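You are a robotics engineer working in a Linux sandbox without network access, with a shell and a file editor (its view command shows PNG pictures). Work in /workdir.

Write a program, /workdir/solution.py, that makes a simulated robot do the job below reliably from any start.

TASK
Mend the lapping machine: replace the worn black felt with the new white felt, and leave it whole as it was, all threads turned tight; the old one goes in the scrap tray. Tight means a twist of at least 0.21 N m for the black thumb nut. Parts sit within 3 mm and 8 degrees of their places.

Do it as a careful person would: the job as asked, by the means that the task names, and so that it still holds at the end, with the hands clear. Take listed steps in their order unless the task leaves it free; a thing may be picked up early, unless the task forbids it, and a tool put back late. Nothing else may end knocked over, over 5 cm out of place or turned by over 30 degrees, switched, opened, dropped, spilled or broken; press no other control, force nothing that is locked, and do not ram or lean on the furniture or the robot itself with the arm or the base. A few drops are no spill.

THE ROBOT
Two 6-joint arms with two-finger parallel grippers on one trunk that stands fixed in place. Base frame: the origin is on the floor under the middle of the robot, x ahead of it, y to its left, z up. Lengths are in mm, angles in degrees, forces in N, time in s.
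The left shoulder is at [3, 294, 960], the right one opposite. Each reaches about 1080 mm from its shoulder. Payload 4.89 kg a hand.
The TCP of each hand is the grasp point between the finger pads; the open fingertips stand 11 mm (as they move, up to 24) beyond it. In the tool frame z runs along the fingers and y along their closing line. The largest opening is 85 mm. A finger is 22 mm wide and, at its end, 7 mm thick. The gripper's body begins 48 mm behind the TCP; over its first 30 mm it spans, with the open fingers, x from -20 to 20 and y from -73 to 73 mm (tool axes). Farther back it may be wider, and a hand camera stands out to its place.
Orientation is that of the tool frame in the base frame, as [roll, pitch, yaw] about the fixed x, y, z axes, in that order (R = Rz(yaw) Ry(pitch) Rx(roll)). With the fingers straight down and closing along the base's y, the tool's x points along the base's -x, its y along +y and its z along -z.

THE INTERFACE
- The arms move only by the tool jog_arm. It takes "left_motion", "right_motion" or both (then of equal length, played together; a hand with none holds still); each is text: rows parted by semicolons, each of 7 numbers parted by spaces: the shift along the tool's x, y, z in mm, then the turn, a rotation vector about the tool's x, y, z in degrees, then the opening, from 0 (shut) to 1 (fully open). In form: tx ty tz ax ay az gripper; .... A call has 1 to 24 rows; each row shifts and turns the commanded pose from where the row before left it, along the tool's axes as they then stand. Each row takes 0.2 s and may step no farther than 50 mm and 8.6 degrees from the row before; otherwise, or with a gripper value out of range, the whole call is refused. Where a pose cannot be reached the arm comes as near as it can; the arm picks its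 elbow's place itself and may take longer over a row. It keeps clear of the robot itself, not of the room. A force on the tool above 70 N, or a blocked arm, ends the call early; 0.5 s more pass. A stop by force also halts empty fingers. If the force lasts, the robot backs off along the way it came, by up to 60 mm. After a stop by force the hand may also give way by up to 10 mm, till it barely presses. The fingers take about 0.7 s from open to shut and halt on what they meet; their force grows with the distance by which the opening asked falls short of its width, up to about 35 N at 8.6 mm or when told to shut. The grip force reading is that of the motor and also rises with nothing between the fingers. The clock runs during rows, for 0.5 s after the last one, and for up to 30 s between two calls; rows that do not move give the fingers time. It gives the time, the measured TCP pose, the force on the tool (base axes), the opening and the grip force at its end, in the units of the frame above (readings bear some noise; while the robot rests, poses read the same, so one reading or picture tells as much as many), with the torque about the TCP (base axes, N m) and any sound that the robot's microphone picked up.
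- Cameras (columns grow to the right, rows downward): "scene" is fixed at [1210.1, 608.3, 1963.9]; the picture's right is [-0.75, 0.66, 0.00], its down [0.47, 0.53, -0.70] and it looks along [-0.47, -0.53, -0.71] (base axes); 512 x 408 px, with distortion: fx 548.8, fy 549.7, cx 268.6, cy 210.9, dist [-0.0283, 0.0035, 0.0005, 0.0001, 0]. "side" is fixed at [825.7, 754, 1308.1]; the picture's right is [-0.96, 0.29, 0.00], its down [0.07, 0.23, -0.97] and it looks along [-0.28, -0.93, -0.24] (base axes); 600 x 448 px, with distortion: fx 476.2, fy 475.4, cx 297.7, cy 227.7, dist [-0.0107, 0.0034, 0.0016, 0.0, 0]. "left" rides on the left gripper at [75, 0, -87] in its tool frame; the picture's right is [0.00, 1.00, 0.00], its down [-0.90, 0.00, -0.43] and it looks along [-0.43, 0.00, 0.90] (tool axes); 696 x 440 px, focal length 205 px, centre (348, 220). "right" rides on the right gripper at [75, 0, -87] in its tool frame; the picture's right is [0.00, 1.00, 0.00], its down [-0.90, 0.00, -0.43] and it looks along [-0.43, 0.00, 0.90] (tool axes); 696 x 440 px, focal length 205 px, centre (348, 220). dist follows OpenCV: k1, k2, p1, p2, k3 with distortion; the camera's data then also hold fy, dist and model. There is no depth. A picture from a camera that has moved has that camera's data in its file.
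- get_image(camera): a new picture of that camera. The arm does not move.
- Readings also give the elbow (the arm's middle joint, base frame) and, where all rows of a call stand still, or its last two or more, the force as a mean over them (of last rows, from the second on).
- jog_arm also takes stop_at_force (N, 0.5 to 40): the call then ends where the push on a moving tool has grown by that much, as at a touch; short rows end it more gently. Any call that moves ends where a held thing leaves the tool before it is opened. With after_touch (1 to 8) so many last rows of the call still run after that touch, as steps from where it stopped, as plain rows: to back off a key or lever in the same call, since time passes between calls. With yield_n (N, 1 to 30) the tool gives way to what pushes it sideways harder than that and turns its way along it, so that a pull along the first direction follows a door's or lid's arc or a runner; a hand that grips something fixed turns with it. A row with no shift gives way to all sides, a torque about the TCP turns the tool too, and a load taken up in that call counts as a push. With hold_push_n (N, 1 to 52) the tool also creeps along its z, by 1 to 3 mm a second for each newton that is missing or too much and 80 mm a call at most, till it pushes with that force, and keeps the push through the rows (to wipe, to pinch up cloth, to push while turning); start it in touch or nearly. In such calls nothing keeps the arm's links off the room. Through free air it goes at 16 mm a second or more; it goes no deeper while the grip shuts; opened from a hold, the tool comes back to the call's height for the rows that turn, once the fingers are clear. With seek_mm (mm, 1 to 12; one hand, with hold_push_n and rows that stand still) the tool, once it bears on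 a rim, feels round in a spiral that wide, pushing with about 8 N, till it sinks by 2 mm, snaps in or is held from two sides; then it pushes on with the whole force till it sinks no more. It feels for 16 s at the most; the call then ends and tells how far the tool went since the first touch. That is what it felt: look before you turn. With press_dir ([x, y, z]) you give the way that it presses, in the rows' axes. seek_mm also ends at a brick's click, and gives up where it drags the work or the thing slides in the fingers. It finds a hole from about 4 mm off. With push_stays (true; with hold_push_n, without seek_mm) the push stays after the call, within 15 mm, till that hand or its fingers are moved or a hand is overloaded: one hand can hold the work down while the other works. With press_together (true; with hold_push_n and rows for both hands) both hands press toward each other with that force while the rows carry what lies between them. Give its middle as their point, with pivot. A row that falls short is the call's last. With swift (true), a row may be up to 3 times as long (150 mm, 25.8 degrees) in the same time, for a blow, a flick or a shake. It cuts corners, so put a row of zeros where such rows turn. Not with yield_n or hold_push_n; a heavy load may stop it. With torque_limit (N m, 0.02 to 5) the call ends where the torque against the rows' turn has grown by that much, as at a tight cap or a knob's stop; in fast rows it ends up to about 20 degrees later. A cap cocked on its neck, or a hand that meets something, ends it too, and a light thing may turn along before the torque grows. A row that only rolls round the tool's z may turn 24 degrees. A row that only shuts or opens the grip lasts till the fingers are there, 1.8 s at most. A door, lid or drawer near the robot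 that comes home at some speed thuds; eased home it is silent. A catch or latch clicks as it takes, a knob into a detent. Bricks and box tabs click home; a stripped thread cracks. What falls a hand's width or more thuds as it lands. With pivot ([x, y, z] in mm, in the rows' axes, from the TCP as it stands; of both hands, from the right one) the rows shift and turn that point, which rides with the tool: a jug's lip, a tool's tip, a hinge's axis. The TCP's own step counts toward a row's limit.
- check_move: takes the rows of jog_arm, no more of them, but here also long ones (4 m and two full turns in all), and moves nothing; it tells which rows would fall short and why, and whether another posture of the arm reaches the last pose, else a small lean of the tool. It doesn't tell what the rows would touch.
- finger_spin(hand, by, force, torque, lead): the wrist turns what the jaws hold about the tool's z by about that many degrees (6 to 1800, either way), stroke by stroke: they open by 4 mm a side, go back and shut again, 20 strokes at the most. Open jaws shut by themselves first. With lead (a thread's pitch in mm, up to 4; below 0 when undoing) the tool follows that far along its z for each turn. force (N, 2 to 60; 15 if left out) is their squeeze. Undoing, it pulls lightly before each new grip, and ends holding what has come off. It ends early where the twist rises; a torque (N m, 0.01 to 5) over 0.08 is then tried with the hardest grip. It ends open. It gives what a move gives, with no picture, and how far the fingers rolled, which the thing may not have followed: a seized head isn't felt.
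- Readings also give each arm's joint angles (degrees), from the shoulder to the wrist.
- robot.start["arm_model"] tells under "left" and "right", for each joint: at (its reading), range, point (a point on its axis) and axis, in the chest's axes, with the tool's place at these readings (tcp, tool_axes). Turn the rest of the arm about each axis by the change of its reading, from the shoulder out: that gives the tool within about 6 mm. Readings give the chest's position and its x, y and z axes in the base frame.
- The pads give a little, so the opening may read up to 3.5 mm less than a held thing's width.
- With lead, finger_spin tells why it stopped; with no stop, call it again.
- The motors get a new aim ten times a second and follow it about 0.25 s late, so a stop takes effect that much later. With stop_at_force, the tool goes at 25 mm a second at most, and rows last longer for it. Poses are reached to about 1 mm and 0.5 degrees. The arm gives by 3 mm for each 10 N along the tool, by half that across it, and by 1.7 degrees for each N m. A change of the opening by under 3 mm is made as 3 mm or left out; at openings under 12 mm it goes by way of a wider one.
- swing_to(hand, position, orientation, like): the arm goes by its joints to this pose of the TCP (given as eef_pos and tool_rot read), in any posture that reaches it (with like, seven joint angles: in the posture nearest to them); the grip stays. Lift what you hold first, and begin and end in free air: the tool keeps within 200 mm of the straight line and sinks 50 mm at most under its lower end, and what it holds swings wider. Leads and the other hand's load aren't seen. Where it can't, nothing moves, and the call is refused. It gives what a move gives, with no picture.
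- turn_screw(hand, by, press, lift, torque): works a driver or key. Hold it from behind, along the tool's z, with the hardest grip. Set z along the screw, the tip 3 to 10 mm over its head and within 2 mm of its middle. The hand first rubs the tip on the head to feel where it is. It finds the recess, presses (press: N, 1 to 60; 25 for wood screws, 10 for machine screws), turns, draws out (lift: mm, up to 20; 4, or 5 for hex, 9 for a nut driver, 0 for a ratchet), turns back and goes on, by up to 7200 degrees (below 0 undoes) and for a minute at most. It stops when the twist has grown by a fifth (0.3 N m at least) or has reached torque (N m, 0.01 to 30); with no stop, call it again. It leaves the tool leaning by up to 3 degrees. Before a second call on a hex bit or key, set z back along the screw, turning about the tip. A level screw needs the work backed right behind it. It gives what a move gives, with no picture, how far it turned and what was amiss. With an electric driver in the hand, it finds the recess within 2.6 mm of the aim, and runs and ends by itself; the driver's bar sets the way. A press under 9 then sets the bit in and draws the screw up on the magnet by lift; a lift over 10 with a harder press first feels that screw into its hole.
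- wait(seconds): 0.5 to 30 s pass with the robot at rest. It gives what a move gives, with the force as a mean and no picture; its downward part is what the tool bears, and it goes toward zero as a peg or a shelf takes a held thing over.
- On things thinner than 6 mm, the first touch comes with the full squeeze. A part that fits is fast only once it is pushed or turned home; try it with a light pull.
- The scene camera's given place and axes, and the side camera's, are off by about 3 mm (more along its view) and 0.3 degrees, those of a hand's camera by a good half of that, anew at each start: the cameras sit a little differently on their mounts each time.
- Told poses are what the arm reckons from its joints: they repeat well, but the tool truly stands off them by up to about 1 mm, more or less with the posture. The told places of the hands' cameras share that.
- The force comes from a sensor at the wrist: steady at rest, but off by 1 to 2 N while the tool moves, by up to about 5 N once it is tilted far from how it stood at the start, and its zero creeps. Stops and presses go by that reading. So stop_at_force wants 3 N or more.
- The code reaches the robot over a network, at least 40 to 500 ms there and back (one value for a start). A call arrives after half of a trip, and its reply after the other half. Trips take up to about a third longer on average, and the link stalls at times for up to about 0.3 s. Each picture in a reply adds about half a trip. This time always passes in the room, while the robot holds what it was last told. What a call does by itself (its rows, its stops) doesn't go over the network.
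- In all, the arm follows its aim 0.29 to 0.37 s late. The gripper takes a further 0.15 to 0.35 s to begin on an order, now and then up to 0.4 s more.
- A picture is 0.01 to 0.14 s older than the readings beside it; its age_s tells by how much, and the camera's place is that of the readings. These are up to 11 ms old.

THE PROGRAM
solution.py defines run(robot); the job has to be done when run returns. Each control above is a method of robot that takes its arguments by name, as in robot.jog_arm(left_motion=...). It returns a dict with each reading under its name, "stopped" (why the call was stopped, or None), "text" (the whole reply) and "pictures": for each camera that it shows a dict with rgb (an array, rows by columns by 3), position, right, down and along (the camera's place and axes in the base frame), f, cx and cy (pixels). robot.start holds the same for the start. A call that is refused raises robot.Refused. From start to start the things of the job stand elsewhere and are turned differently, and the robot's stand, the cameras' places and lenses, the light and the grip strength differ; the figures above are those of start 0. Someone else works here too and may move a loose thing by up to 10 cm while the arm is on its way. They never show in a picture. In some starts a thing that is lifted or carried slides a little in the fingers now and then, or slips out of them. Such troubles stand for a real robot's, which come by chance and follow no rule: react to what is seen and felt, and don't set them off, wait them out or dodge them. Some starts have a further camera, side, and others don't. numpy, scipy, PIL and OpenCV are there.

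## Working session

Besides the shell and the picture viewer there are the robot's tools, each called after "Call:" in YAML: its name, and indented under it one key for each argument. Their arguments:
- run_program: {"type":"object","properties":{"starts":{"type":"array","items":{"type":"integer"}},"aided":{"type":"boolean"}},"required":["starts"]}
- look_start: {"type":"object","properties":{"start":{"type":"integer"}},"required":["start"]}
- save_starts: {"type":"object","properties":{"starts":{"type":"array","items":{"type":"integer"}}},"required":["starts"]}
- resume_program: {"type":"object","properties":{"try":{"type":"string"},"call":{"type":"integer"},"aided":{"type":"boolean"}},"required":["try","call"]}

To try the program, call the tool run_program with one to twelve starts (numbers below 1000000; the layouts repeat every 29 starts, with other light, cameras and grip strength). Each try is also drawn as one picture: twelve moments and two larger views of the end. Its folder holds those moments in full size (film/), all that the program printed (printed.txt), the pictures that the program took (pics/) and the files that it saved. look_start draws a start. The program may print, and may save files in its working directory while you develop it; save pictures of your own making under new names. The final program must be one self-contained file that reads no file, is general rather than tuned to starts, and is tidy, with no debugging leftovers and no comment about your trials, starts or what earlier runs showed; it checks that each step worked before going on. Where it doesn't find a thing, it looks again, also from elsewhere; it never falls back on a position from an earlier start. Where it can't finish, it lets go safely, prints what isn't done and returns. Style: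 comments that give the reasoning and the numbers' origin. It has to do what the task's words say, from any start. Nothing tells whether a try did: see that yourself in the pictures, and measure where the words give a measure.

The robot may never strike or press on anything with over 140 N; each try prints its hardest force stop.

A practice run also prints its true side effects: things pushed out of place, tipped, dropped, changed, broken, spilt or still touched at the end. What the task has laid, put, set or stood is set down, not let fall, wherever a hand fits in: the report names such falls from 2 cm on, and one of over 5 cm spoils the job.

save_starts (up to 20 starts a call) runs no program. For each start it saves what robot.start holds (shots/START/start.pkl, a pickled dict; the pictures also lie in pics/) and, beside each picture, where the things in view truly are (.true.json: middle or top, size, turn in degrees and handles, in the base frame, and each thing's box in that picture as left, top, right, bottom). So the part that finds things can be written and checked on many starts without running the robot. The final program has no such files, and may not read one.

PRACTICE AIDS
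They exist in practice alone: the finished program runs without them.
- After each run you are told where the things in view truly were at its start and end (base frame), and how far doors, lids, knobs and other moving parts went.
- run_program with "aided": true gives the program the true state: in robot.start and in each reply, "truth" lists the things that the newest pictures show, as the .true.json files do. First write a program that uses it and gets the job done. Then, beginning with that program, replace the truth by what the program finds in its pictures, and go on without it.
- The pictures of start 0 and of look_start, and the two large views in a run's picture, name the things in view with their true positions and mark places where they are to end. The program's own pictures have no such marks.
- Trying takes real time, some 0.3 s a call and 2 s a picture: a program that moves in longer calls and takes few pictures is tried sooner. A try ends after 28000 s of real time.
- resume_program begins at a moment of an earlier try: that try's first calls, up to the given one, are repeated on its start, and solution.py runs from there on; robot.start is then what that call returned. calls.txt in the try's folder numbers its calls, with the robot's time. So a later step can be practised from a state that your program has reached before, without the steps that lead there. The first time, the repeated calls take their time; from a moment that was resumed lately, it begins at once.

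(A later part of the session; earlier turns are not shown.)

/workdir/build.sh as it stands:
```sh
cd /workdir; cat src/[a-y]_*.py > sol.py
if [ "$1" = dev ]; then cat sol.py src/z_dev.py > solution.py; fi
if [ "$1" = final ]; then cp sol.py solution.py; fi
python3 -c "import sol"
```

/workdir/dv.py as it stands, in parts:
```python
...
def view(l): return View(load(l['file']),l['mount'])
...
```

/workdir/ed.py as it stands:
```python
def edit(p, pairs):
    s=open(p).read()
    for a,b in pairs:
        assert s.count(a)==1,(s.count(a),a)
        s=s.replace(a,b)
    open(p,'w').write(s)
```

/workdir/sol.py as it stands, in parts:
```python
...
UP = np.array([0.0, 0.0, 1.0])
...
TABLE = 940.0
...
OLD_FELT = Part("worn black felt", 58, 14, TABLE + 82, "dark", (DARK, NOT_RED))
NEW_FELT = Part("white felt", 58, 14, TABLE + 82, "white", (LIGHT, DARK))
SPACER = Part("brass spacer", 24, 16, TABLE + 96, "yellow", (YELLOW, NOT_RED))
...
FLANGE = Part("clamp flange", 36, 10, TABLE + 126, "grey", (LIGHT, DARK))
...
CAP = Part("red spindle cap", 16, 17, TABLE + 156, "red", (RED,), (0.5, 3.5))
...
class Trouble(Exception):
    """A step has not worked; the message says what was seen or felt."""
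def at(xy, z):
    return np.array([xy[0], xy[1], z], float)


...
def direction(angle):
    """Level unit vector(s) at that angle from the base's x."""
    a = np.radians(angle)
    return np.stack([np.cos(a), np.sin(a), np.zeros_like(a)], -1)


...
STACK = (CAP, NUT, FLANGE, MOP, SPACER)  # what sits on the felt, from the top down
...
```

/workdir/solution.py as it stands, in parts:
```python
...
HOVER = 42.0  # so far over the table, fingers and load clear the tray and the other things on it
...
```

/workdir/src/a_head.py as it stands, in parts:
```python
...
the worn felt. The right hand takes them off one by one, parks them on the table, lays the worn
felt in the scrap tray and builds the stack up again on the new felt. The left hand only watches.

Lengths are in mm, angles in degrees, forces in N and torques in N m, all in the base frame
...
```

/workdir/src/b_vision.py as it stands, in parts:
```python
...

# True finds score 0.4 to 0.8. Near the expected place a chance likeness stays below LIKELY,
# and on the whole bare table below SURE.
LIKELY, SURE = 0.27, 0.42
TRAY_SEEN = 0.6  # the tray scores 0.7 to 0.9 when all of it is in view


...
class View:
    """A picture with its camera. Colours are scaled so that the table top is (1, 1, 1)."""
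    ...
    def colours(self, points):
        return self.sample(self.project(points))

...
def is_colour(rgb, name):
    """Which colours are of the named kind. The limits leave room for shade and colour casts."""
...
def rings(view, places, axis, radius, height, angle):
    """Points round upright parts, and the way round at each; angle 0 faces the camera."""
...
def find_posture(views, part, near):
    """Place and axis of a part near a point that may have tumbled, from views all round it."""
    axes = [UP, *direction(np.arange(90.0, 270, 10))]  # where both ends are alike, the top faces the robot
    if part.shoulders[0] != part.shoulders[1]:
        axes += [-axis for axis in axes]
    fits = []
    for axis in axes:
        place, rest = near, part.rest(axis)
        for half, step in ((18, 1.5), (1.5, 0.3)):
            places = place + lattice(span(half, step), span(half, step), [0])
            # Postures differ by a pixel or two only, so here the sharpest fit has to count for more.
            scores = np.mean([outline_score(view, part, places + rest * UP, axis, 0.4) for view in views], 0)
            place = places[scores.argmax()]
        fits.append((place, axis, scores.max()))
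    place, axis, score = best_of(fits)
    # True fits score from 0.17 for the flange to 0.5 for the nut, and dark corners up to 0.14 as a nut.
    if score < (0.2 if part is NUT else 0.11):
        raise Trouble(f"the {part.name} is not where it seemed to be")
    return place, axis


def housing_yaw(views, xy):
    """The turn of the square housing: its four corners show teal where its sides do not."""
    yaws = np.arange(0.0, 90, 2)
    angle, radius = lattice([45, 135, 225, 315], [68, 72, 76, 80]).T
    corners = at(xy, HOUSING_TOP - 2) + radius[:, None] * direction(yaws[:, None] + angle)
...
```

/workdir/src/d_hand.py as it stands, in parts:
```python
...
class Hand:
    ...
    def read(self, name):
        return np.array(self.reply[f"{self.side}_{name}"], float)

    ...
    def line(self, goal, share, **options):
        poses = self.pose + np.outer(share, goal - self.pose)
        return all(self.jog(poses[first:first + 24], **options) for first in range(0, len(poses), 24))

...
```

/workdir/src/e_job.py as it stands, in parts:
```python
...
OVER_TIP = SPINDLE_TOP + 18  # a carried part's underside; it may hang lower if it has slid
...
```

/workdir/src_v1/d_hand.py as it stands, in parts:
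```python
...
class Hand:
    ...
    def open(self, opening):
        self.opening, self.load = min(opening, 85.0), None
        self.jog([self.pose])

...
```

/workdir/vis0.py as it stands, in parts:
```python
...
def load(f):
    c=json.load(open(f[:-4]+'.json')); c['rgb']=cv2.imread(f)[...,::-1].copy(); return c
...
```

View /workdir/v/caps.png

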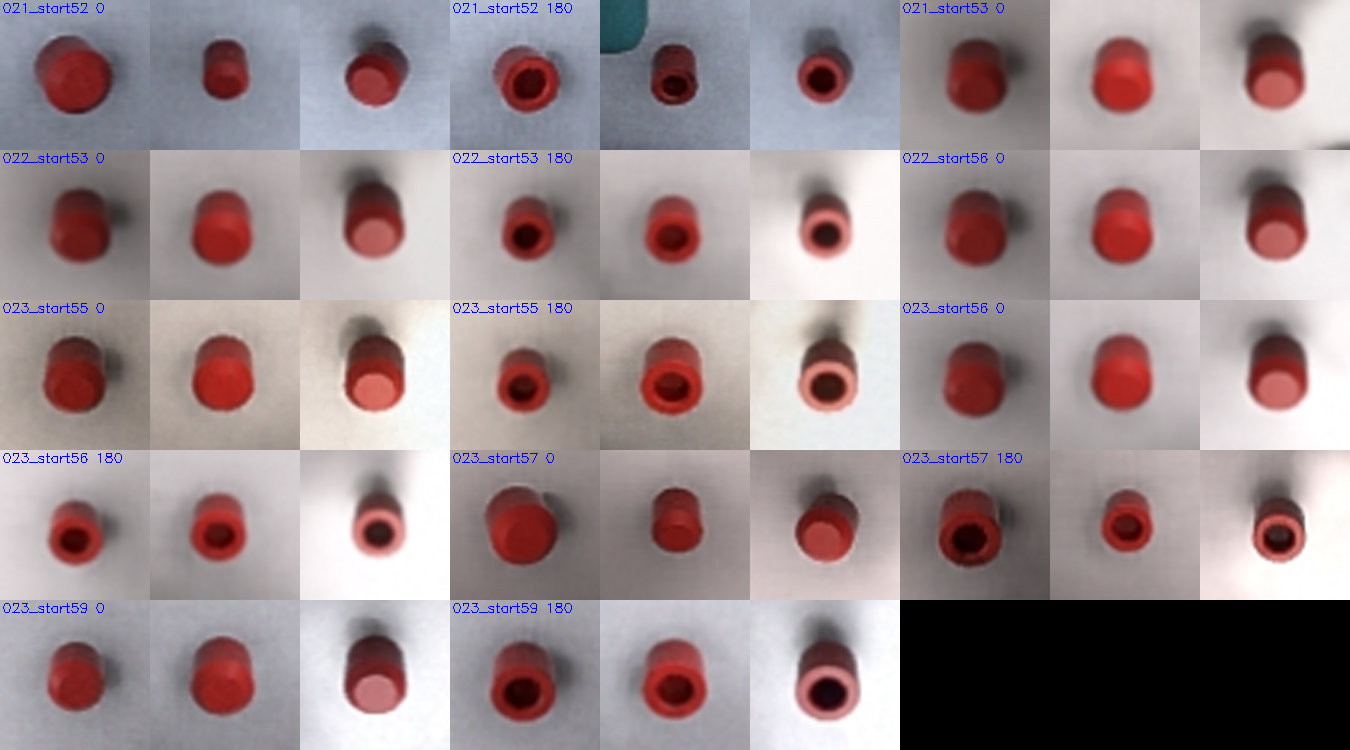

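```bash
cd /workdir && python3 - <<'EOF'
from ed import edit
edit('src/b_vision.py', [("""        raise Trouble(f"the {part.name} is not where it seemed to be")
    return place, axis
""", """        raise Trouble(f"the {part.name} is not where it seemed to be")
    if part is CAP and axis[2]:  # its ends hardly differ in outline, but the open one is dark in the middle
        top = place + CAP.height * UP
        rim = top + 6 * direction(np.arange(0.0, 360, 30))
        shade = np.median([view.colours(top).sum() / np.median(view.colours(rim).sum(1)) for view in views])
        axis = UP if shade > 0.75 else -UP
    return place, axis
""")])
EOF
sh build.sh dev; cat > t21.py <<'EOF'
import pickle,sys,cv2,numpy as np,time
import sol
from sol import *
np.set_printoptions(precision=2,suppress=True)
P={p.name:p for p in STACK+(OLD_FELT,NEW_FELT)}
F=[]
def bo(f):
    F[:]=f; return max(f,key=lambda x:x[-1])
sol.best_of=bo
for run in sys.argv[2:]:
  for d in pickle.load(open(run,'rb')):
    if not d['truth'] or d['truth']['centre'][2]<900 or sys.argv[1] not in d['part']: continue
    part=P[d['part']]; t=d['truth']; views=[View(p,d['mount']) for p in d['close']]
    try: place,axis=find_posture(views,part,at(t['centre'],TABLE)+[3.3,-2.2,0])
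    except Trouble as e: print(run,e); continue
    fits=F
    up=fits[0][2]; inv=max([f[2] for f in fits if f[1][2]<-.5]+[0]); ly=max((f for f in fits if abs(f[1][2])<.5),key=lambda x:x[-1])
    opp=max([f[2] for f in fits if f[1]@ly[1]<-.7]+[0])
    ang=np.degrees(np.arctan2(ly[1][1],ly[1][0]))
    ok=abs(np.degrees(np.arccos(axis[2]))-t['tilt'])<20 or (part in (SPACER,FLANGE) and t['tilt']>170 and axis[2]>.5)
    top = place + CAP.height * UP; rim = top + 6 * direction(np.arange(0.0, 360, 30))
    sh=np.array([view.colours(top).sum() / np.median(view.colours(rim).sum(1)) for view in views])
    print(run[5:16],part.name[-3:],'%3d'%t['tilt'],'up %.2f inv %.2f lie %.2f (opp %.2f)'%(up,inv,ly[2],opp),'dang %4.0f'%((ang-t['yaw']+90+180)%360-180) if 70<t['tilt']<110 else (sh if part is CAP else ''),'' if ok else 'WRONG')
EOF
(python3 t21.py cap runs/02[123]_*/tumble.pkl > v/cap.txt &  python3 t21.py nut runs/02[123]_*/tumble.pkl > v/nut.txt; wait); sort -k3,3n -s v/cap.txt | awk '!s[$1 $3]++ || /WRONG/'; sort -k3,3n -s v/nut.txt | awk '!s[$1 $3]++ || /WRONG/'; awk '$3==90{print $12}' v/cap.txt | tr '\n' ' '
```

```text
021_start52 cap   0 up 0.30 inv 0.26 lie 0.25 (opp 0.23) [1.06 0.59 1.09] 
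021_start53 cap   0 up 0.28 inv 0.25 lie 0.22 (opp 0.21) [0.73 0.82 1.23] 
022_start53 cap   0 up 0.28 inv 0.25 lie 0.22 (opp 0.22) [0.75 0.8  1.23] 
022_start56 cap   0 up 0.29 inv 0.28 lie 0.23 (opp 0.23) [0.78 0.91 1.29] 
023_start55 cap   0 up 0.31 inv 0.26 lie 0.24 (opp 0.23) [0.84 0.9  1.35] 
023_start56 cap   0 up 0.29 inv 0.26 lie 0.23 (opp 0.22) [0.81 0.89 1.29] 
023_start57 cap   0 up 0.29 inv 0.26 lie 0.24 (opp 0.24) [0.91 0.77 1.25] 
023_start59 cap   0 up 0.32 inv 0.33 lie 0.27 (opp 0.26) [0.79 0.87 1.56] 
021_start52 cap  90 up 0.29 inv 0.30 lie 0.32 (opp 0.31) dang  176 
021_start53 cap  90 up 0.26 inv 0.25 lie 0.29 (opp 0.27) dang -176 
022_start53 cap  90 up 0.28 inv 0.28 lie 0.32 (opp 0.30) dang -179 
022_start56 cap  90 up 0.29 inv 0.29 lie 0.33 (opp 0.32) dang  179 
023_start55 cap  90 up 0.27 inv 0.25 lie 0.35 (opp 0.32) dang -180 
023_start56 cap  90 up 0.29 inv 0.29 lie 0.33 (opp 0.32) dang  177 
023_start57 cap  90 up 0.27 inv 0.25 lie 0.32 (opp 0.30) dang -180 
023_start59 cap  90 up 0.29 inv 0.30 lie 0.34 (opp 0.33) dang -175 
022_start53 cap  91 up 0.30 inv 0.30 lie 0.34 (opp 0.32) dang   -4 
021_start52 cap 180 up 0.29 inv 0.31 lie 0.25 (opp 0.25) [0.4  0.31 0.16] 
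022_start53 cap 180 up 0.25 inv 0.30 lie 0.22 (opp 0.22) [0.21 0.44 0.2 ] 
023_start55 cap 180 up 0.26 inv 0.32 lie 0.23 (opp 0.22) [0.38 0.44 0.21] 
023_start56 cap 180 up 0.26 inv 0.32 lie 0.23 (opp 0.23) [0.31 0.46 0.25] 
023_start57 cap 180 up 0.26 inv 0.31 lie 0.23 (opp 0.23) [0.2  0.52 0.33] 
023_start59 cap 180 up 0.20 inv 0.32 lie 0.20 (opp 0.19) [0.25 0.42 0.11] 
021_start52 nut   0 up 0.43 inv 0.31 lie 0.23 (opp 0.21)  
021_start53 nut   0 up 0.39 inv 0.24 lie 0.21 (opp 0.21)  
022_start53 nut   0 up 0.37 inv 0.23 lie 0.21 (opp 0.20)  
022_start54 nut   0 up 0.42 inv 0.24 lie 0.22 (opp 0.21)  
runs/022_start54/tumble.pkl the black thumb nut is not where it seemed to be
022_start55 nut   0 up 0.43 inv 0.25 lie 0.24 (opp 0.20)  
022_start56 nut   0 up 0.40 inv 0.24 lie 0.21 (opp 0.21)  
023_start55 nut   0 up 0.43 inv 0.27 lie 0.23 (opp 0.20)  
023_start56 nut   0 up 0.40 inv 0.24 lie 0.23 (opp 0.21)  
023_start57 nut   0 up 0.41 inv 0.22 lie 0.22 (opp 0.20)  
023_start59 nut   0 up 0.39 inv 0.22 lie 0.24 (opp 0.21)  
021_start52 nut  90 up 0.19 inv 0.18 lie 0.46 (opp 0.37) dang -180 
021_start53 nut  90 up 0.15 inv 0.13 lie 0.28 (opp 0.24) dang  178 
022_start53 nut  90 up 0.18 inv 0.16 lie 0.37 (opp 0.29) dang    3 
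022_start54 nut  90 up 0.19 inv 0.17 lie 0.42 (opp 0.31) dang  179 
022_start55 nut  90 up 0.22 inv 0.18 lie 0.42 (opp 0.33) dang -180 
022_start56 nut  90 up 0.21 inv 0.19 lie 0.42 (opp 0.34) dang   -2 
023_start55 nut  90 up 0.21 inv 0.18 lie 0.42 (opp 0.34) dang -179 
023_start56 nut  90 up 0.21 inv 0.19 lie 0.43 (opp 0.34) dang   -2 
023_start57 nut  90 up 0.19 inv 0.15 lie 0.42 (opp 0.31) dang    0 
023_start59 nut  90 up 0.21 inv 0.18 lie 0.43 (opp 0.33) dang    2 
021_start52 nut 180 up 0.27 inv 0.49 lie 0.22 (opp 0.19)  
022_start53 nut 180 up 0.27 inv 0.41 lie 0.21 (opp 0.19)  
022_start54 nut 180 up 0.27 inv 0.44 lie 0.22 (opp 0.20)  
022_start55 nut 180 up 0.30 inv 0.49 lie 0.22 (opp 0.18)  
022_start56 nut 180 up 0.37 inv 0.46 lie 0.23 (opp 0.21)  
023_start55 nut 180 up 0.27 inv 0.50 lie 0.22 (opp 0.17)  
023_start56 nut 180 up 0.36 inv 0.47 lie 0.23 (opp 0.21)  
023_start57 nut 180 up 0.25 inv 0.46 lie 0.22 (opp 0.19)  
023_start59 nut 180 up 0.31 inv 0.42 lie 0.23 (opp 0.21)  
dang dang dang dang dang dang dang dang dang dang dang dang dang dang dang dang dang dang dang dang dang dang dang dang dang dang dang dang dang dang dang dang dang dang dang dang dang dang dang dang dang dang dang dang dang dang dang dang dang dang dang 
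```

```bash
cd /workdir && python3 - <<'EOF'
from ed import edit
edit('src/b_vision.py', [("""    if part is CAP and axis[2]:  # its ends hardly differ in outline, but the open one is dark in the middle
        top = place + CAP.height * UP
        rim = top + 6 * direction(np.arange(0.0, 360, 30))
        shade = np.median([view.colours(top).sum() / np.median(view.colours(rim).sum(1)) for view in views])
        axis = UP if shade > 0.75 else -UP
""", """    if part is CAP and axis[2]:
        # Its ends hardly differ in outline, but the bore is a third as light as the rim round it.
        top = place + CAP.height * UP
        rim = top + 6 * direction(np.arange(0.0, 360, 30))
        shade = np.mean([view.colours(top).sum() / np.median(view.colours(rim).sum(1)) for view in views])
        axis = -UP if shade < 0.6 else UP
""")])
EOF
sh build.sh dev; awk 'length>110{print FILENAME": "FNR": "length": "$0}' src/[a-e]_*.py; python3 -m pyflakes sol.py 2>&1 | head; python3 t21.py cap runs/02[123]_*/tumble.pkl | grep -c WRONG
```

```text
src/b_vision.py: 153: 112:         side = view.colours(rings(view, places, axis, part.radius, part.height / 2, np.linspace(-50, 50, 6))[0])
src/d_hand.py: 80: 114:         return self.line(self.pose + [0, 0, rise, by, 0], np.linspace(0, 1, int(abs(by) / 23) + 2)[1:], **options)
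src/e_job.py: 78: 113:         height = 26 + (OVER_TIP if beside < 25 else TABLE + HOVER)  # the TCP is that far over a load's underside
python3.13: No module named pyflakes
0
```

```bash
cd /workdir && python3 - <<'EOF'
from ed import edit
edit('src/a_head.py', [("""felt in the scrap tray and builds the stack up again on the new felt. The left hand only watches.
""", """felt in the scrap tray and builds the stack up again on the new felt. The left hand keeps aside.

Things are found by fitting their outlines to the hand camera's pictures, and the last stretch to
each is felt. A step that fails raises Trouble; the hand then looks round and tries it again.
""")])
edit('src/b_vision.py', [
("""# True finds score 0.4 to 0.8. Near the expected place a chance likeness stays below LIKELY,
# and on the whole bare table below SURE.
LIKELY, SURE = 0.27, 0.42
TRAY_SEEN = 0.6  # the tray scores 0.7 to 0.9 when all of it is in view
""", """# An outline that stands out by an eighth of the table's brightness all round scores 0.5. Near
# the expected place about half of that will do; the whole table has more chance likenesses.
LIKELY, SURE = 0.27, 0.42
TRAY_SEEN = 0.6  # of 1 for a red square on bare table; shade and the fingers hide some of that
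"""),
("""        side = view.colours(rings(view, places, axis, part.radius, part.height / 2, np.linspace(-50, 50, 6))[0])
        share = np.maximum(share, is_colour(side, part.colour).mean(1))
""", """        side = rings(view, places, axis, part.radius, part.height / 2, np.linspace(-50, 50, 6))[0]
        share = np.maximum(share, is_colour(view.colours(side), part.colour).mean(1))
"""),
("""    # True fits score from 0.17 for the flange to 0.5 for the nut, and dark corners up to 0.14 as a nut.
""", """    # The grey flange stands out so little that the bar is low; but any dark corner is a bit like the nut.
"""),
])
edit('src/d_hand.py', [("""        return self.line(self.pose + [0, 0, rise, by, 0], np.linspace(0, 1, int(abs(by) / 23) + 2)[1:], **options)
""", """        share = np.linspace(0, 1, int(abs(by) / 23) + 2)[1:]
        return self.line(self.pose + [0, 0, rise, by, 0], share, **options)
""")])
edit('src/e_job.py', [("""        height = 26 + (OVER_TIP if beside < 25 else TABLE + HOVER)  # the TCP is that far over a load's underside
""", """        # The TCP is about 26 mm over a load's underside.
        height = 26 + (OVER_TIP if beside < 25 else TABLE + HOVER)
""")])
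EOF
sh build.sh final; awk 'length>110' solution.py | wc -l; wc -l solution.py; python3 - <<'EOF'
import ast,re
src=open('/workdir/solution.py').read(); t=ast.parse(src)
names=set()
for n in ast.walk(t):
    if isinstance(n,(ast.FunctionDef,ast.ClassDef)): names.add(n.name)
for n in t.body:
    if isinstance(n,ast.Assign):
        for x in ast.walk(n.targets[0]):
            if isinstance(x,ast.Name): names.add(x.id)
print([n for n in names if len(re.findall(r'\b'+n+r'\b',src))<2])
EOF
cp -r src src_v3; md5sum solution.py
```

```text
0
1428 solution.py
['run']
6ea96f3c5e17f593606405bc3ee7e84d  solution.py
```

Call:
run_program:
  starts: [101,102,103,104,105,106,107,108,109,110,111,112]

```text
start 101: the program ran to its end; ended at 620 s after 313 calls; force stops 0; side effects: none; picture: runs/024_start101/film.png
truly, at the start (base frame, mm): lapping machine middle [667.0, -183.0, 1022.0], turned -124.0 degrees; white felt middle [744.0, -18.0, 947.0], turned -112.0 degrees; brass spacer middle [667.0, -183.0, 1044.0], turned -124.0 degrees; yellow cotton mop middle [667.0, -183.0, 1059.0], turned -124.0 degrees; clamp flange middle [667.0, -183.0, 1071.0], turned -124.0 degrees; black thumb nut middle [667.0, -183.0, 1083.0], turned -124.0 degrees; red spindle cap middle [667.0, -183.0, 1104.0], turned -124.0 degrees; worn black felt middle [667.0, -183.0, 1029.0], turned -124.0 degrees; scrap tray top [693.0, 101.0, 944.0], turned -89.0 degrees
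truly, at the end (base frame, mm): lapping machine middle [667.0, -183.0, 1022.0], turned -124.0 degrees; white felt middle [668.0, -183.0, 1029.0], turned -117.0 degrees; brass spacer middle [667.0, -183.0, 1044.0], turned -130.0 degrees; yellow cotton mop middle [668.0, -182.0, 1059.0], turned -128.0 degrees; clamp flange middle [667.0, -183.0, 1071.0], turned -119.0 degrees; black thumb nut middle [667.0, -183.0, 1083.0], turned 135.0 degrees; red spindle cap middle [667.0, -183.0, 1104.0], turned -124.0 degrees; worn black felt middle [696.0, 103.0, 951.0], turned -93.0 degrees; scrap tray top [693.0, 101.0, 944.0], turned -89.0 degrees; scrap tray middle [693.0, 101.0, 952.0], turned -89.0 degrees; bench scale tare button middle [834.0, -40.0, 959.0], slid to -0.0 (shut 0.0, open 2.0); bench scale middle [920.0, 15.0, 949.0], turned -90.0 degrees; polishing cloth middle [908.0, -197.0, 941.0], its own corners [[808.0, -93.0, 941.0], [802.0, -291.0, 941.0], [1001.0, -297.0, 941.0], [1007.0, -100.0, 941.0]], 100% lying open; ink pad middle [885.0, 163.0, 948.0], turned -90.0 degrees; tan leather gift tag middle [825.0, 265.0, 941.0], turned -90.0 degrees
truly, parts that move: bench scale tare button slides from 0 (shut) to 2 (open) mm: -0 at the start, -0 to -0 on the way, -0 at the end
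the yellow cotton mop is not where it was; looking again

start 102: the program ran to its end; ended at 666 s after 313 calls; force stops 0; side effects: none; picture: runs/024_start102/film.png
truly, at the start (base frame, mm): lapping machine middle [784.0, -176.0, 1022.0], turned -82.0 degrees; white felt middle [763.0, 19.0, 947.0], turned -96.0 degrees; brass spacer middle [784.0, -176.0, 1044.0], turned -82.0 degrees; yellow cotton mop middle [784.0, -176.0, 1059.0], turned -82.0 degrees; clamp flange middle [784.0, -176.0, 1071.0], turned -82.0 degrees; black thumb nut middle [784.0, -176.0, 1083.0], turned -82.0 degrees; red spindle cap middle [784.0, -176.0, 1104.0], turned -82.0 degrees; worn black felt middle [784.0, -176.0, 1029.0], turned -82.0 degrees; scrap tray top [785.0, 113.0, 944.0], turned 47.0 degrees
truly, at the end (base frame, mm): lapping machine middle [784.0, -176.0, 1022.0], turned -82.0 degrees; white felt middle [783.0, -176.0, 1029.0], turned -135.0 degrees; brass spacer middle [783.0, -177.0, 1044.0], turned -82.0 degrees; yellow cotton mop middle [783.0, -176.0, 1059.0], turned -83.0 degrees; clamp flange middle [783.0, -176.0, 1071.0], turned -81.0 degrees; black thumb nut middle [784.0, -176.0, 1083.0], turned -174.0 degrees; red spindle cap middle [784.0, -176.0, 1104.0], turned -80.0 degrees; worn black felt middle [785.0, 113.0, 951.0], turned -93.0 degrees; scrap tray top [786.0, 113.0, 944.0], turned 47.0 degrees; scrap tray middle [786.0, 113.0, 952.0], turned 47.0 degrees; bench scale tare button middle [984.0, 10.0, 959.0], slid to -0.0 (shut 0.0, open 2.0); polishing cloth middle [1058.0, -147.0, 941.0], its own corners [[958.0, -43.0, 941.0], [952.0, -241.0, 941.0], [1151.0, -247.0, 941.0], [1157.0, -50.0, 941.0]],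 100% lying open; bench scale middle [1070.0, 65.0, 949.0], turned -90.0 degrees; ink pad middle [1035.0, 213.0, 948.0], turned -90.0 degrees
truly, parts that move: bench scale tare button slides from 0 (shut) to 2 (open) mm: -0 at the start, -0 to -0 on the way, -0 at the end

start 103: the program ran to its end; ended at 627 s after 324 calls; force stops 0; side effects: none; picture: runs/024_start103/film.png
truly, at the start (base frame, mm): lapping machine middle [721.0, 6.0, 1022.0], turned -83.0 degrees; white felt middle [669.0, 196.0, 947.0], turned -88.0 degrees; brass spacer middle [721.0, 6.0, 1044.0], turned -83.0 degrees; yellow cotton mop middle [721.0, 6.0, 1059.0], turned -83.0 degrees; clamp flange middle [721.0, 6.0, 1071.0], turned -83.0 degrees; black thumb nut middle [721.0, 6.0, 1083.0], turned -83.0 degrees; red spindle cap middle [721.0, 6.0, 1104.0], turned -83.0 degrees; worn black felt middle [721.0, 6.0, 1029.0], turned -83.0 degrees; scrap tray top [808.0, 187.0, 944.0], turned 98.0 degrees
truly, at the end (base frame, mm): lapping machine middle [722.0, 6.0, 1022.0], turned -82.0 degrees; white felt middle [721.0, 6.0, 1029.0], turned -101.0 degrees; brass spacer middle [721.0, 6.0, 1044.0], turned -85.0 degrees; yellow cotton mop middle [721.0, 5.0, 1059.0], turned -70.0 degrees; clamp flange middle [721.0, 6.0, 1071.0], turned -82.0 degrees; black thumb nut middle [722.0, 6.0, 1083.0], turned 178.0 degrees; red spindle cap middle [722.0, 6.0, 1104.0], turned -82.0 degrees; worn black felt middle [802.0, 182.0, 951.0], turned -64.0 degrees; scrap tray top [808.0, 187.0, 944.0], turned 98.0 degrees; scrap tray middle [808.0, 187.0, 952.0], turned 98.0 degrees; bench scale tare button middle [934.0, 110.0, 959.0], slid to -0.0 (shut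 0.0, open 2.0); ink pad middle [985.0, 313.0, 948.0], turned -90.0 degrees
truly, parts that move: bench scale tare button slides from 0 (shut) to 2 (open) mm: -0 at the start, -0 to -0 on the way, -0 at the end
the worn black felt did not come to rest where it should; looking again
the arm did not get through (out of reach); looking again

start 104: the program ran to its end; ended at 566 s after 307 calls; force stops 0; side effects: none; picture: runs/024_start104/film.png
truly, at the start (base frame, mm): lapping machine middle [789.0, -139.0, 1022.0], turned -101.0 degrees; white felt middle [810.0, 21.0, 947.0], turned -120.0 degrees; brass spacer middle [789.0, -139.0, 1044.0], turned -101.0 degrees; yellow cotton mop middle [789.0, -139.0, 1059.0], turned -101.0 degrees; clamp flange middle [789.0, -139.0, 1071.0], turned -101.0 degrees; black thumb nut middle [789.0, -139.0, 1083.0], turned -101.0 degrees; red spindle cap middle [789.0, -139.0, 1104.0], turned -101.0 degrees; worn black felt middle [789.0, -139.0, 1029.0], turned -101.0 degrees; scrap tray top [787.0, 163.0, 944.0], turned -86.0 degrees
truly, at the end (base frame, mm): lapping machine middle [789.0, -139.0, 1022.0], turned -101.0 degrees; white felt middle [788.0, -140.0, 1029.0], turned -135.0 degrees; brass spacer middle [789.0, -139.0, 1044.0], turned -101.0 degrees; yellow cotton mop middle [788.0, -139.0, 1059.0], turned -102.0 degrees; clamp flange middle [788.0, -139.0, 1071.0], turned -102.0 degrees; black thumb nut middle [789.0, -139.0, 1083.0], turned 165.0 degrees; red spindle cap middle [789.0, -139.0, 1104.0], turned -100.0 degrees; worn black felt middle [788.0, 165.0, 951.0], turned -62.0 degrees; scrap tray top [787.0, 163.0, 944.0], turned -86.0 degrees; scrap tray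 middle [787.0, 163.0, 952.0], turned -86.0 degrees; bench scale tare button middle [934.0, 10.0, 959.0], slid to -0.0 (shut 0.0, open 2.0); bench scale middle [1020.0, 65.0, 949.0], turned -90.0 degrees; ink pad middle [985.0, 213.0, 948.0], turned -90.0 degrees; polishing cloth middle [1008.0, -147.0, 941.0], its own corners [[908.0, -43.0, 941.0], [902.0, -241.0, 941.0], [1101.0, -247.0, 941.0], [1107.0, -50.0, 941.0]], 100% lying open; tan leather gift tag middle [925.0, 315.0, 941.0], turned -90.0 degrees
truly, parts that move: bench scale tare button slides from 0 (shut) to 2 (open) mm: -0 at the start, -0 to -0 on the way, -0 at the end

start 105: the program ran to its end; ended at 620 s after 319 calls; force stops 0; side effects: none; picture: runs/024_start105/film.png
truly, at the start (base frame, mm): lapping machine middle [693.0, -148.0, 1022.0], turned -113.0 degrees; white felt middle [768.0, 14.0, 947.0], turned -107.0 degrees; brass spacer middle [693.0, -148.0, 1044.0], turned -113.0 degrees; yellow cotton mop middle [693.0, -148.0, 1059.0], turned -113.0 degrees; clamp flange middle [693.0, -148.0, 1071.0], turned -113.0 degrees; black thumb nut middle [693.0, -148.0, 1083.0], turned -113.0 degrees; red spindle cap middle [693.0, -148.0, 1104.0], turned -113.0 degrees; worn black felt middle [693.0, -148.0, 1029.0], turned -113.0 degrees; scrap tray top [761.0, 145.0, 944.0], turned -100.0 degrees
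truly, at the end (base frame, mm): lapping machine middle [693.0, -148.0, 1022.0], turned -113.0 degrees; white felt middle [693.0, -148.0, 1029.0], turned -114.0 degrees; brass spacer middle [694.0, -148.0, 1044.0], turned -117.0 degrees; yellow cotton mop middle [693.0, -148.0, 1059.0], turned -112.0 degrees; clamp flange middle [693.0, -148.0, 1071.0], turned -155.0 degrees; black thumb nut middle [693.0, -148.0, 1083.0], turned 143.0 degrees; red spindle cap middle [693.0, -148.0, 1104.0], turned -113.0 degrees; worn black felt middle [757.0, 144.0, 951.0], turned -93.0 degrees; scrap tray top [760.0, 145.0, 944.0], turned -100.0 degrees; scrap tray middle [760.0, 145.0, 952.0], turned -100.0 degrees; bench scale tare button middle [884.0, 10.0, 959.0], slid to -0.0 (shut 0.0, open 2.0); bench scale middle [970.0, 65.0, 949.0], turned -90.0 degrees; polishing cloth middle [957.0, -147.0, 941.0], its own corners [[858.0, -44.0, 941.0], [852.0, -241.0, 941.0], [1051.0, -247.0, 941.0], [1057.0, -50.0, 941.0]], 100% lying open; ink pad middle [935.0, 213.0, 948.0], turned -90.0 degrees
truly, parts that move: bench scale tare button slides from 0 (shut) to 2 (open) mm: -0 at the start, -0 to -0 on the way, -0 at the end

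start 106: the program ran to its end; ended at 615 s after 313 calls; force stops 0; side effects: none; picture: runs/024_start106/film.png
truly, at the start (base frame, mm): lapping machine middle [795.0, -148.0, 1022.0], turned -61.0 degrees; white felt middle [757.0, -21.0, 947.0], turned -89.0 degrees; brass spacer middle [795.0, -148.0, 1044.0], turned -61.0 degrees; yellow cotton mop middle [795.0, -148.0, 1059.0], turned -61.0 degrees; clamp flange middle [795.0, -148.0, 1071.0], turned -61.0 degrees; black thumb nut middle [795.0, -148.0, 1083.0], turned -61.0 degrees; red spindle cap middle [795.0, -148.0, 1104.0], turned -61.0 degrees; worn black felt middle [795.0, -148.0, 1029.0], turned -61.0 degrees; scrap tray top [822.0, 159.0, 944.0], turned -119.0 degrees
truly, at the end (base frame, mm): lapping machine middle [795.0, -148.0, 1022.0], turned -61.0 degrees; white felt middle [795.0, -149.0, 1029.0], turned -78.0 degrees; brass spacer middle [796.0, -148.0, 1044.0], turned -66.0 degrees; yellow cotton mop middle [795.0, -148.0, 1059.0], turned -72.0 degrees; clamp flange middle [795.0, -148.0, 1071.0], turned -62.0 degrees; black thumb nut middle [795.0, -148.0, 1083.0], turned -161.0 degrees; red spindle cap middle [795.0, -148.0, 1104.0], turned -59.0 degrees; worn black felt middle [822.0, 158.0, 951.0], turned -52.0 degrees; scrap tray top [822.0, 159.0, 944.0], turned -119.0 degrees; scrap tray middle [822.0, 159.0, 952.0], turned -119.0 degrees; bench scale tare button middle [984.0, 10.0, 959.0], slid to -0.0 (shut 0.0, open 2.0); bench scale middle [1070.0, 65.0, 949.0], turned -90.0 degrees; ink pad middle [1035.0, 213.0, 948.0], turned -90.0 degrees; polishing cloth middle [1058.0, -147.0, 941.0], its own corners [[958.0, -43.0, 941.0],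 [952.0, -241.0, 941.0], [1151.0, -247.0, 941.0], [1157.0, -50.0, 941.0]], 100% lying open
truly, parts that move: bench scale tare button slides from 0 (shut) to 2 (open) mm: -0 at the start, -0 to -0 on the way, -0 at the end

start 107: the program ran to its end; ended at 678 s after 307 calls; force stops 0; side effects: none; picture: runs/024_start107/film.png
truly, at the start (base frame, mm): lapping machine middle [743.0, -226.0, 1022.0], turned -65.0 degrees; white felt middle [653.0, -61.0, 947.0], turned -73.0 degrees; brass spacer middle [743.0, -226.0, 1044.0], turned -65.0 degrees; yellow cotton mop middle [743.0, -226.0, 1059.0], turned -65.0 degrees; clamp flange middle [743.0, -226.0, 1071.0], turned -65.0 degrees; black thumb nut middle [743.0, -226.0, 1083.0], turned -65.0 degrees; red spindle cap middle [743.0, -226.0, 1104.0], turned -65.0 degrees; worn black felt middle [743.0, -226.0, 1029.0], turned -65.0 degrees; scrap tray top [730.0, 63.0, 944.0], turned -98.0 degrees
truly, at the end (base frame, mm): lapping machine middle [743.0, -226.0, 1022.0], turned -65.0 degrees; white felt middle [744.0, -226.0, 1029.0], turned -88.0 degrees; brass spacer middle [744.0, -226.0, 1044.0], turned -65.0 degrees; yellow cotton mop middle [744.0, -226.0, 1059.0], turned -69.0 degrees; clamp flange middle [744.0, -226.0, 1071.0], turned -65.0 degrees; black thumb nut middle [743.0, -226.0, 1083.0], turned -164.0 degrees; red spindle cap middle [743.0, -226.0, 1104.0], turned -65.0 degrees; worn black felt middle [731.0, 64.0, 951.0], turned -34.0 degrees; scrap tray top [730.0, 64.0, 944.0], turned -98.0 degrees; scrap tray middle [730.0, 64.0, 952.0], turned -98.0 degrees; bench scale tare button middle [884.0, -40.0, 959.0], slid to -0.0 (shut 0.0, open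 2.0); polishing cloth middle [957.0, -197.0, 941.0], its own corners [[858.0, -94.0, 941.0], [852.0, -291.0, 941.0], [1051.0, -297.0, 941.0], [1057.0, -100.0, 941.0]], 100% lying open; bench scale middle [970.0, 15.0, 949.0], turned -90.0 degrees; ink pad middle [935.0, 163.0, 948.0], turned -90.0 degrees
truly, parts that move: bench scale tare button slides from 0 (shut) to 2 (open) mm: -0 at the start, -0 to -0 on the way, -0 at the end

start 108: the program ran to its end; ended at 669 s after 311 calls; force stops 0; side effects: none; picture: runs/024_start108/film.png
truly, at the start (base frame, mm): lapping machine middle [756.0, -164.0, 1022.0], turned -117.0 degrees; white felt middle [742.0, 8.0, 947.0], turned -110.0 degrees; brass spacer middle [756.0, -164.0, 1044.0], turned -117.0 degrees; yellow cotton mop middle [756.0, -164.0, 1059.0], turned -117.0 degrees; clamp flange middle [756.0, -164.0, 1071.0], turned -117.0 degrees; black thumb nut middle [756.0, -164.0, 1083.0], turned -117.0 degrees; red spindle cap middle [756.0, -164.0, 1104.0], turned -117.0 degrees; worn black felt middle [756.0, -164.0, 1029.0], turned -117.0 degrees; scrap tray top [759.0, 166.0, 944.0], turned -71.0 degrees
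truly, at the end (base frame, mm): lapping machine middle [756.0, -164.0, 1022.0], turned -117.0 degrees; white felt middle [756.0, -164.0, 1029.0], turned -147.0 degrees; brass spacer middle [756.0, -164.0, 1044.0], turned -116.0 degrees; yellow cotton mop middle [756.0, -164.0, 1059.0], turned -117.0 degrees; clamp flange middle [756.0, -164.0, 1071.0], turned -117.0 degrees; black thumb nut middle [756.0, -164.0, 1083.0], turned 139.0 degrees; red spindle cap middle [756.0, -164.0, 1104.0], turned -116.0 degrees; worn black felt middle [753.0, 163.0, 951.0], turned -66.0 degrees; scrap tray top [759.0, 166.0, 944.0], turned -71.0 degrees; scrap tray middle [759.0, 166.0, 952.0], turned -71.0 degrees; bench scale tare button middle [934.0, 10.0, 959.0], slid to -0.0 (shut 0.0, open 2.0); bench scale middle [1020.0, 65.0, 949.0], turned -90.0 degrees; polishing cloth middle [1007.0, -147.0, 941.0], its own corners [[908.0, -44.0, 941.0], [902.0, -241.0, 941.0], [1101.0, -247.0, 941.0], [1107.0, -50.0, 941.0]], 100% lying open; ink pad middle [985.0, 213.0, 948.0], turned -90.0 degrees
truly, parts that move: bench scale tare button slides from 0 (shut) to 2 (open) mm: -0 at the start, -0 to -0 on the way, -0 at the end; top drawer slides from 0 (shut) to 475 (open) mm: 0 at the start, 0 to 0 on the way, 0 at the end

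start 109: the program ran to its end; ended at 716 s after 318 calls; force stops 0; side effects: none; picture: runs/024_start109/film.png
truly, at the start (base frame, mm): lapping machine middle [748.0, -224.0, 1022.0], turned -84.0 degrees; white felt middle [689.0, -44.0, 947.0], turned -92.0 degrees; brass spacer middle [748.0, -224.0, 1044.0], turned -84.0 degrees; yellow cotton mop middle [748.0, -224.0, 1059.0], turned -84.0 degrees; clamp flange middle [748.0, -224.0, 1071.0], turned -84.0 degrees; black thumb nut middle [748.0, -224.0, 1083.0], turned -84.0 degrees; red spindle cap middle [748.0, -224.0, 1104.0], turned -84.0 degrees; worn black felt middle [748.0, -224.0, 1029.0], turned -84.0 degrees; scrap tray top [795.0, 94.0, 944.0], turned -75.0 degrees
truly, at the end (base frame, mm): lapping machine middle [748.0, -224.0, 1022.0], turned -84.0 degrees; white felt middle [748.0, -224.0, 1029.0], turned -108.0 degrees; brass spacer middle [749.0, -224.0, 1044.0], turned -87.0 degrees; yellow cotton mop middle [748.0, -224.0, 1059.0], turned -84.0 degrees; clamp flange middle [748.0, -224.0, 1071.0], turned -84.0 degrees; black thumb nut middle [748.0, -224.0, 1083.0], turned 178.0 degrees; red spindle cap middle [748.0, -224.0, 1104.0], turned -84.0 degrees; worn black felt middle [791.0, 93.0, 951.0], turned -32.0 degrees; scrap tray top [795.0, 94.0, 944.0], turned -75.0 degrees; scrap tray middle [795.0, 94.0, 952.0], turned -75.0 degrees; bench scale tare button middle [934.0, -40.0, 959.0], slid to -0.0 (shut 0.0, open 2.0); polishing cloth middle [1008.0, -197.0, 941.0], its own corners [[908.0, -93.0, 941.0], [902.0, -291.0, 941.0], [1101.0, -297.0, 941.0], [1107.0, -100.0, 941.0]], 100% lying open; bench scale middle [1020.0, 15.0, 949.0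], turned -90.0 degrees; ink pad middle [985.0, 163.0, 948.0], turned -90.0 degrees
truly, parts that move: bench scale tare button slides from 0 (shut) to 2 (open) mm: -0 at the start, -0 to -0 on the way, -0 at the end

start 110: the program ran to its end; ended at 827 s after 382 calls; force stops 0; side effects: none; picture: runs/024_start110/film.png
truly, at the start (base frame, mm): lapping machine middle [698.0, -60.0, 1022.0], turned -66.0 degrees; white felt middle [678.0, 65.0, 947.0], turned -101.0 degrees; brass spacer middle [698.0, -60.0, 1044.0], turned -66.0 degrees; yellow cotton mop middle [698.0, -60.0, 1059.0], turned -66.0 degrees; clamp flange middle [698.0, -60.0, 1071.0], turned -66.0 degrees; black thumb nut middle [698.0, -60.0, 1083.0], turned -66.0 degrees; red spindle cap middle [698.0, -60.0, 1104.0], turned -66.0 degrees; worn black felt middle [698.0, -60.0, 1029.0], turned -66.0 degrees; scrap tray top [715.0, 233.0, 944.0], turned -75.0 degrees
truly, at the end (base frame, mm): lapping machine middle [698.0, -60.0, 1022.0], turned -66.0 degrees; white felt middle [699.0, -60.0, 1029.0], turned -68.0 degrees; brass spacer middle [698.0, -61.0, 1044.0], turned -82.0 degrees; yellow cotton mop middle [698.0, -61.0, 1059.0], turned -66.0 degrees; clamp flange middle [699.0, -61.0, 1071.0], turned -58.0 degrees; black thumb nut middle [698.0, -60.0, 1083.0], turned -169.0 degrees; red spindle cap middle [698.0, -60.0, 1104.0], turned -64.0 degrees; worn black felt middle [718.0, 235.0, 951.0], turned -38.0 degrees; scrap tray top [715.0, 233.0, 944.0], turned -75.0 degrees; scrap tray middle [715.0, 233.0, 952.0], turned -75.0 degrees; bench scale tare button middle [834.0, 60.0, 959.0], slid to -0.0 (shut 0.0, open 2.0); bench scale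 middle [920.0, 115.0, 949.0], turned -90.0 degrees; ink pad middle [885.0, 263.0, 948.0], turned -90.0 degrees; polishing cloth middle [908.0, -97.0, 941.0], its own corners [[808.0, 6.0, 941.0], [802.0, -191.0, 941.0], [1001.0, -197.0, 941.0], [1007.0, 0.0, 941.0]], 100% lying open; tan leather gift tag middle [825.0, 365.0, 941.0], turned -90.0 degrees
truly, parts that move: bench scale tare button slides from 0 (shut) to 2 (open) mm: -0 at the start, -0 to -0 on the way, -0 at the end
the clamp flange has slipped out of the fingers; looking again
the black thumb nut did not go onto the spindle; looking again

start 111: the program ran to its end; ended at 639 s after 312 calls; force stops 0; side effects: none; picture: runs/024_start111/film.png
truly, at the start (base frame, mm): lapping machine middle [704.0, -274.0, 1022.0], turned -115.0 degrees; white felt middle [777.0, -99.0, 947.0], turned -104.0 degrees; brass spacer middle [704.0, -274.0, 1044.0], turned -115.0 degrees; yellow cotton mop middle [704.0, -274.0, 1059.0], turned -115.0 degrees; clamp flange middle [704.0, -274.0, 1071.0], turned -115.0 degrees; black thumb nut middle [704.0, -274.0, 1083.0], turned -115.0 degrees; red spindle cap middle [704.0, -274.0, 1104.0], turned -115.0 degrees; worn black felt middle [704.0, -274.0, 1029.0], turned -115.0 degrees; scrap tray top [681.0, 25.0, 944.0], turned -67.0 degrees; scrap tray middle [681.0, 25.0, 952.0], turned -67.0 degrees
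truly, at the end (base frame, mm): lapping machine middle [704.0, -274.0, 1022.0], turned -115.0 degrees; white felt middle [704.0, -275.0, 1029.0], turned -118.0 degrees; brass spacer middle [704.0, -274.0, 1044.0], turned -125.0 degrees; yellow cotton mop middle [704.0, -274.0, 1059.0], turned -114.0 degrees; clamp flange middle [704.0, -275.0, 1071.0], turned -119.0 degrees; black thumb nut middle [704.0, -274.0, 1083.0], turned 150.0 degrees; red spindle cap middle [704.0, -274.0, 1104.0], turned -115.0 degrees; worn black felt middle [684.0, 27.0, 951.0], turned -51.0 degrees; scrap tray top [681.0, 25.0, 944.0], turned -67.0 degrees; scrap tray middle [681.0, 25.0, 952.0], turned -67.0 degrees; bench scale tare button middle [884.0, -90.0, 959.0], slid to -0.0 (shut 0.0, open 2.0); polishing cloth middle [957.0, -247.0, 941.0], its own corners [[858.0, -144.0, 941.0], [852.0, -341.0, 941.0], [1051.0, -347.0, 941.0], [1057.0, -150.0, 941.0]], 100% lying open; bench scale middle [970.0, -35.0, 949.0], turned -90.0 degrees; ink pad middle [935.0, 113.0, 948.0], turned -90.0 degrees
truly, parts that move: bench scale tare button slides from 0 (shut) to 2 (open) mm: -0 at the start, -0 to -0 on the way, -0 at the end; top drawer slides from 0 (shut) to 475 (open) mm: 0 at the start, 0 to 0 on the way, 0 at the end

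start 112: the program ran to its end; ended at 658 s after 311 calls; force stops 0; side effects: none; picture: runs/024_start112/film.png
truly, at the start (base frame, mm): lapping machine middle [668.0, -266.0, 1022.0], turned -84.0 degrees; white felt middle [691.0, -91.0, 947.0], turned -92.0 degrees; brass spacer middle [668.0, -266.0, 1044.0], turned -84.0 degrees; yellow cotton mop middle [668.0, -266.0, 1059.0], turned -84.0 degrees; clamp flange middle [668.0, -266.0, 1071.0], turned -84.0 degrees; black thumb nut middle [668.0, -266.0, 1083.0], turned -84.0 degrees; red spindle cap middle [668.0, -266.0, 1104.0], turned -84.0 degrees; worn black felt middle [668.0, -266.0, 1029.0], turned -84.0 degrees; scrap tray top [726.0, 79.0, 944.0], turned -86.0 degrees
truly, at the end (base frame, mm): lapping machine middle [668.0, -266.0, 1022.0], turned -84.0 degrees; white felt middle [669.0, -266.0, 1029.0], turned -107.0 degrees; brass spacer middle [669.0, -266.0, 1044.0], turned -83.0 degrees; yellow cotton mop middle [669.0, -266.0, 1059.0], turned -83.0 degrees; clamp flange middle [668.0, -266.0, 1071.0], turned -83.0 degrees; black thumb nut middle [668.0, -266.0, 1083.0], turned 172.0 degrees; red spindle cap middle [668.0, -266.0, 1104.0], turned -81.0 degrees; worn black felt middle [724.0, 77.0, 951.0], turned -38.0 degrees; scrap tray top [726.0, 79.0, 944.0], turned -86.0 degrees; bench scale tare button middle [834.0, -90.0, 959.0], slid to -0.0 (shut 0.0, open 2.0); scrap tray middle [726.0, 79.0, 952.0], turned -86.0 degrees; polishing cloth middle [907.0, -247.0, 941.0], its own corners [[808.0, -144.0, 941.0], [802.0, -341.0, 941.0], [1001.0, -347.0, 941.0], [1007.0, -150.0, 941.0]], 100% lying open; bench scale middle [920.0, -35.0, 949.0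], turned -90.0 degrees; ink pad middle [885.0, 113.0, 948.0], turned -90.0 degrees
truly, parts that move: bench scale tare button slides from 0 (shut) to 2 (open) mm: -0 at the start, -0 to -0 on the way, -0 at the end
```

```bash
cd /workdir && ls runs/024_start103 runs/024_start103/pics | head -20; head -c 900 runs/024_start103/calls.txt; echo; wc runs/024_start103/calls.txt; cat t13.py
```

```text
runs/024_start103:
calls.txt
film
film.png
pics
printed.txt
solution.py

runs/024_start103/pics:
000_left.json
000_left.png
000_right.json
000_right.png
000_scene.json
000_scene.png
000_side.json
000_side.png
004_right.json
004_right.png
008_right.json
1 3.3 s jog_arm
2 17.0 s jog_arm
3 17.1 s get_image
4 18.4 s jog_arm
5 20.3 s jog_arm
6 21.2 s jog_arm
7 21.3 s get_image
8 24.4 s jog_arm
9 25.3 s jog_arm
10 25.4 s get_image
11 27.4 s jog_arm
12 28.3 s jog_arm
13 28.4 s get_image
14 30.8 s jog_arm
15 32.1 s jog_arm
16 33.7 s jog_arm
17 33.8 s get_image
18 37.1 s jog_arm
19 37.2 s get_image
20 47.0 s jog_arm
21 50.1 s jog_arm
22 51.3 s jog_arm
23 51.4 s get_image
24 53.4 s jog_arm
25 54.9 s jog_arm
26 56.9 s jog_arm
27 59.2 s jog_arm
28 61.4 s jog_arm
29 63.1 s jog_arm
30 65.0 s jog_arm
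31 67.5 s jog_arm
32 68.8 s jog_arm
33 70.1 s jog_arm
34 70.2 s get_image
35 72.5 s jog_arm
36 74.0 s jog_arm
37 75.3 s jog_arm
38 75.4 s get_image
39 78.3 s jog_arm
40 80.2 s jog_arm
41 81.6 s jog_arm
42 82.7 s jog_arm
43 83.6 s jog_arm
44 85.3 s jog_arm
45 86.6 s jog_arm
46 88.2 s jog_arm
47 89.1 s jog_arm
48 90.6 s jog_arm
49 91.9 s jog_arm
50 93.5 s 
 324 1296 6388 runs/024_start103/calls.txt
import glob,re,sys,numpy as np
from collections import defaultdict
H=defaultdict(list)
for f in sorted(glob.glob('runs/%s_start*/log.txt'%sys.argv[1])):
    t=open(f).read()
    def forces(blk): 
        F=np.array([eval(m) for m in re.findall(r' F (\[[^\]]*\])',blk)]); return np.hypot(F[:,0],F[:,1]).max(), F[:,2].min(), F[:,2].max()
    if '> screw_down' not in t: print(f,'no screw_down'); continue
    un=re.split(r'\n> park',t[t.index('> centre_on_nut'):])[0]; sd=re.split(r'\n> (?:bring|back_off)',t[t.rindex('> screw_down'):])[0]
    st=re.findall(r"torque_limit.* j6 (-?\d+)",sd); mz=[float(x) for x in re.findall(r'Mz (-?[\d.]+)',sd)]
    after=sd[sd.rindex('torque_limit'):]; j=[int(x) for x in re.findall(r'j6 (-?\d+)',after)]
    print(f.split('/')[1][4:].ljust(9),'unscrew side %.1f z %.1f %.1f'%forces(un),'free-tries',un.count('> nut_is_free'),'| screw side %.1f z %.1f %.1f'%forces(sd),'turned',(len(st)-1)*320+int(st[-1])+160,'+',len(j),'Mz',max(mz), 'all side %.1f z %.1f %.1f'%forces(t))
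    for m in re.finditer(r'> pick (\w+)(?:(?!\n> (?:fit|back_off)).)*?= find_round \1 [^\n]* 12 -> \([^\n]* ([\d.]+)\) ',t,re.S): H[m[1]].append(float(m[2]))
    for m in re.finditer(r'> set_down (\w+)(?:(?!\n> ).)*?= find_round \1 [^\n]* 12 -> \([^\n]* ([\d.]+)\) ',t,re.S): H['set '+m[1]].append(float(m[2]))
for k,v in H.items(): print(k,sorted(v)[:6],max(v))
```

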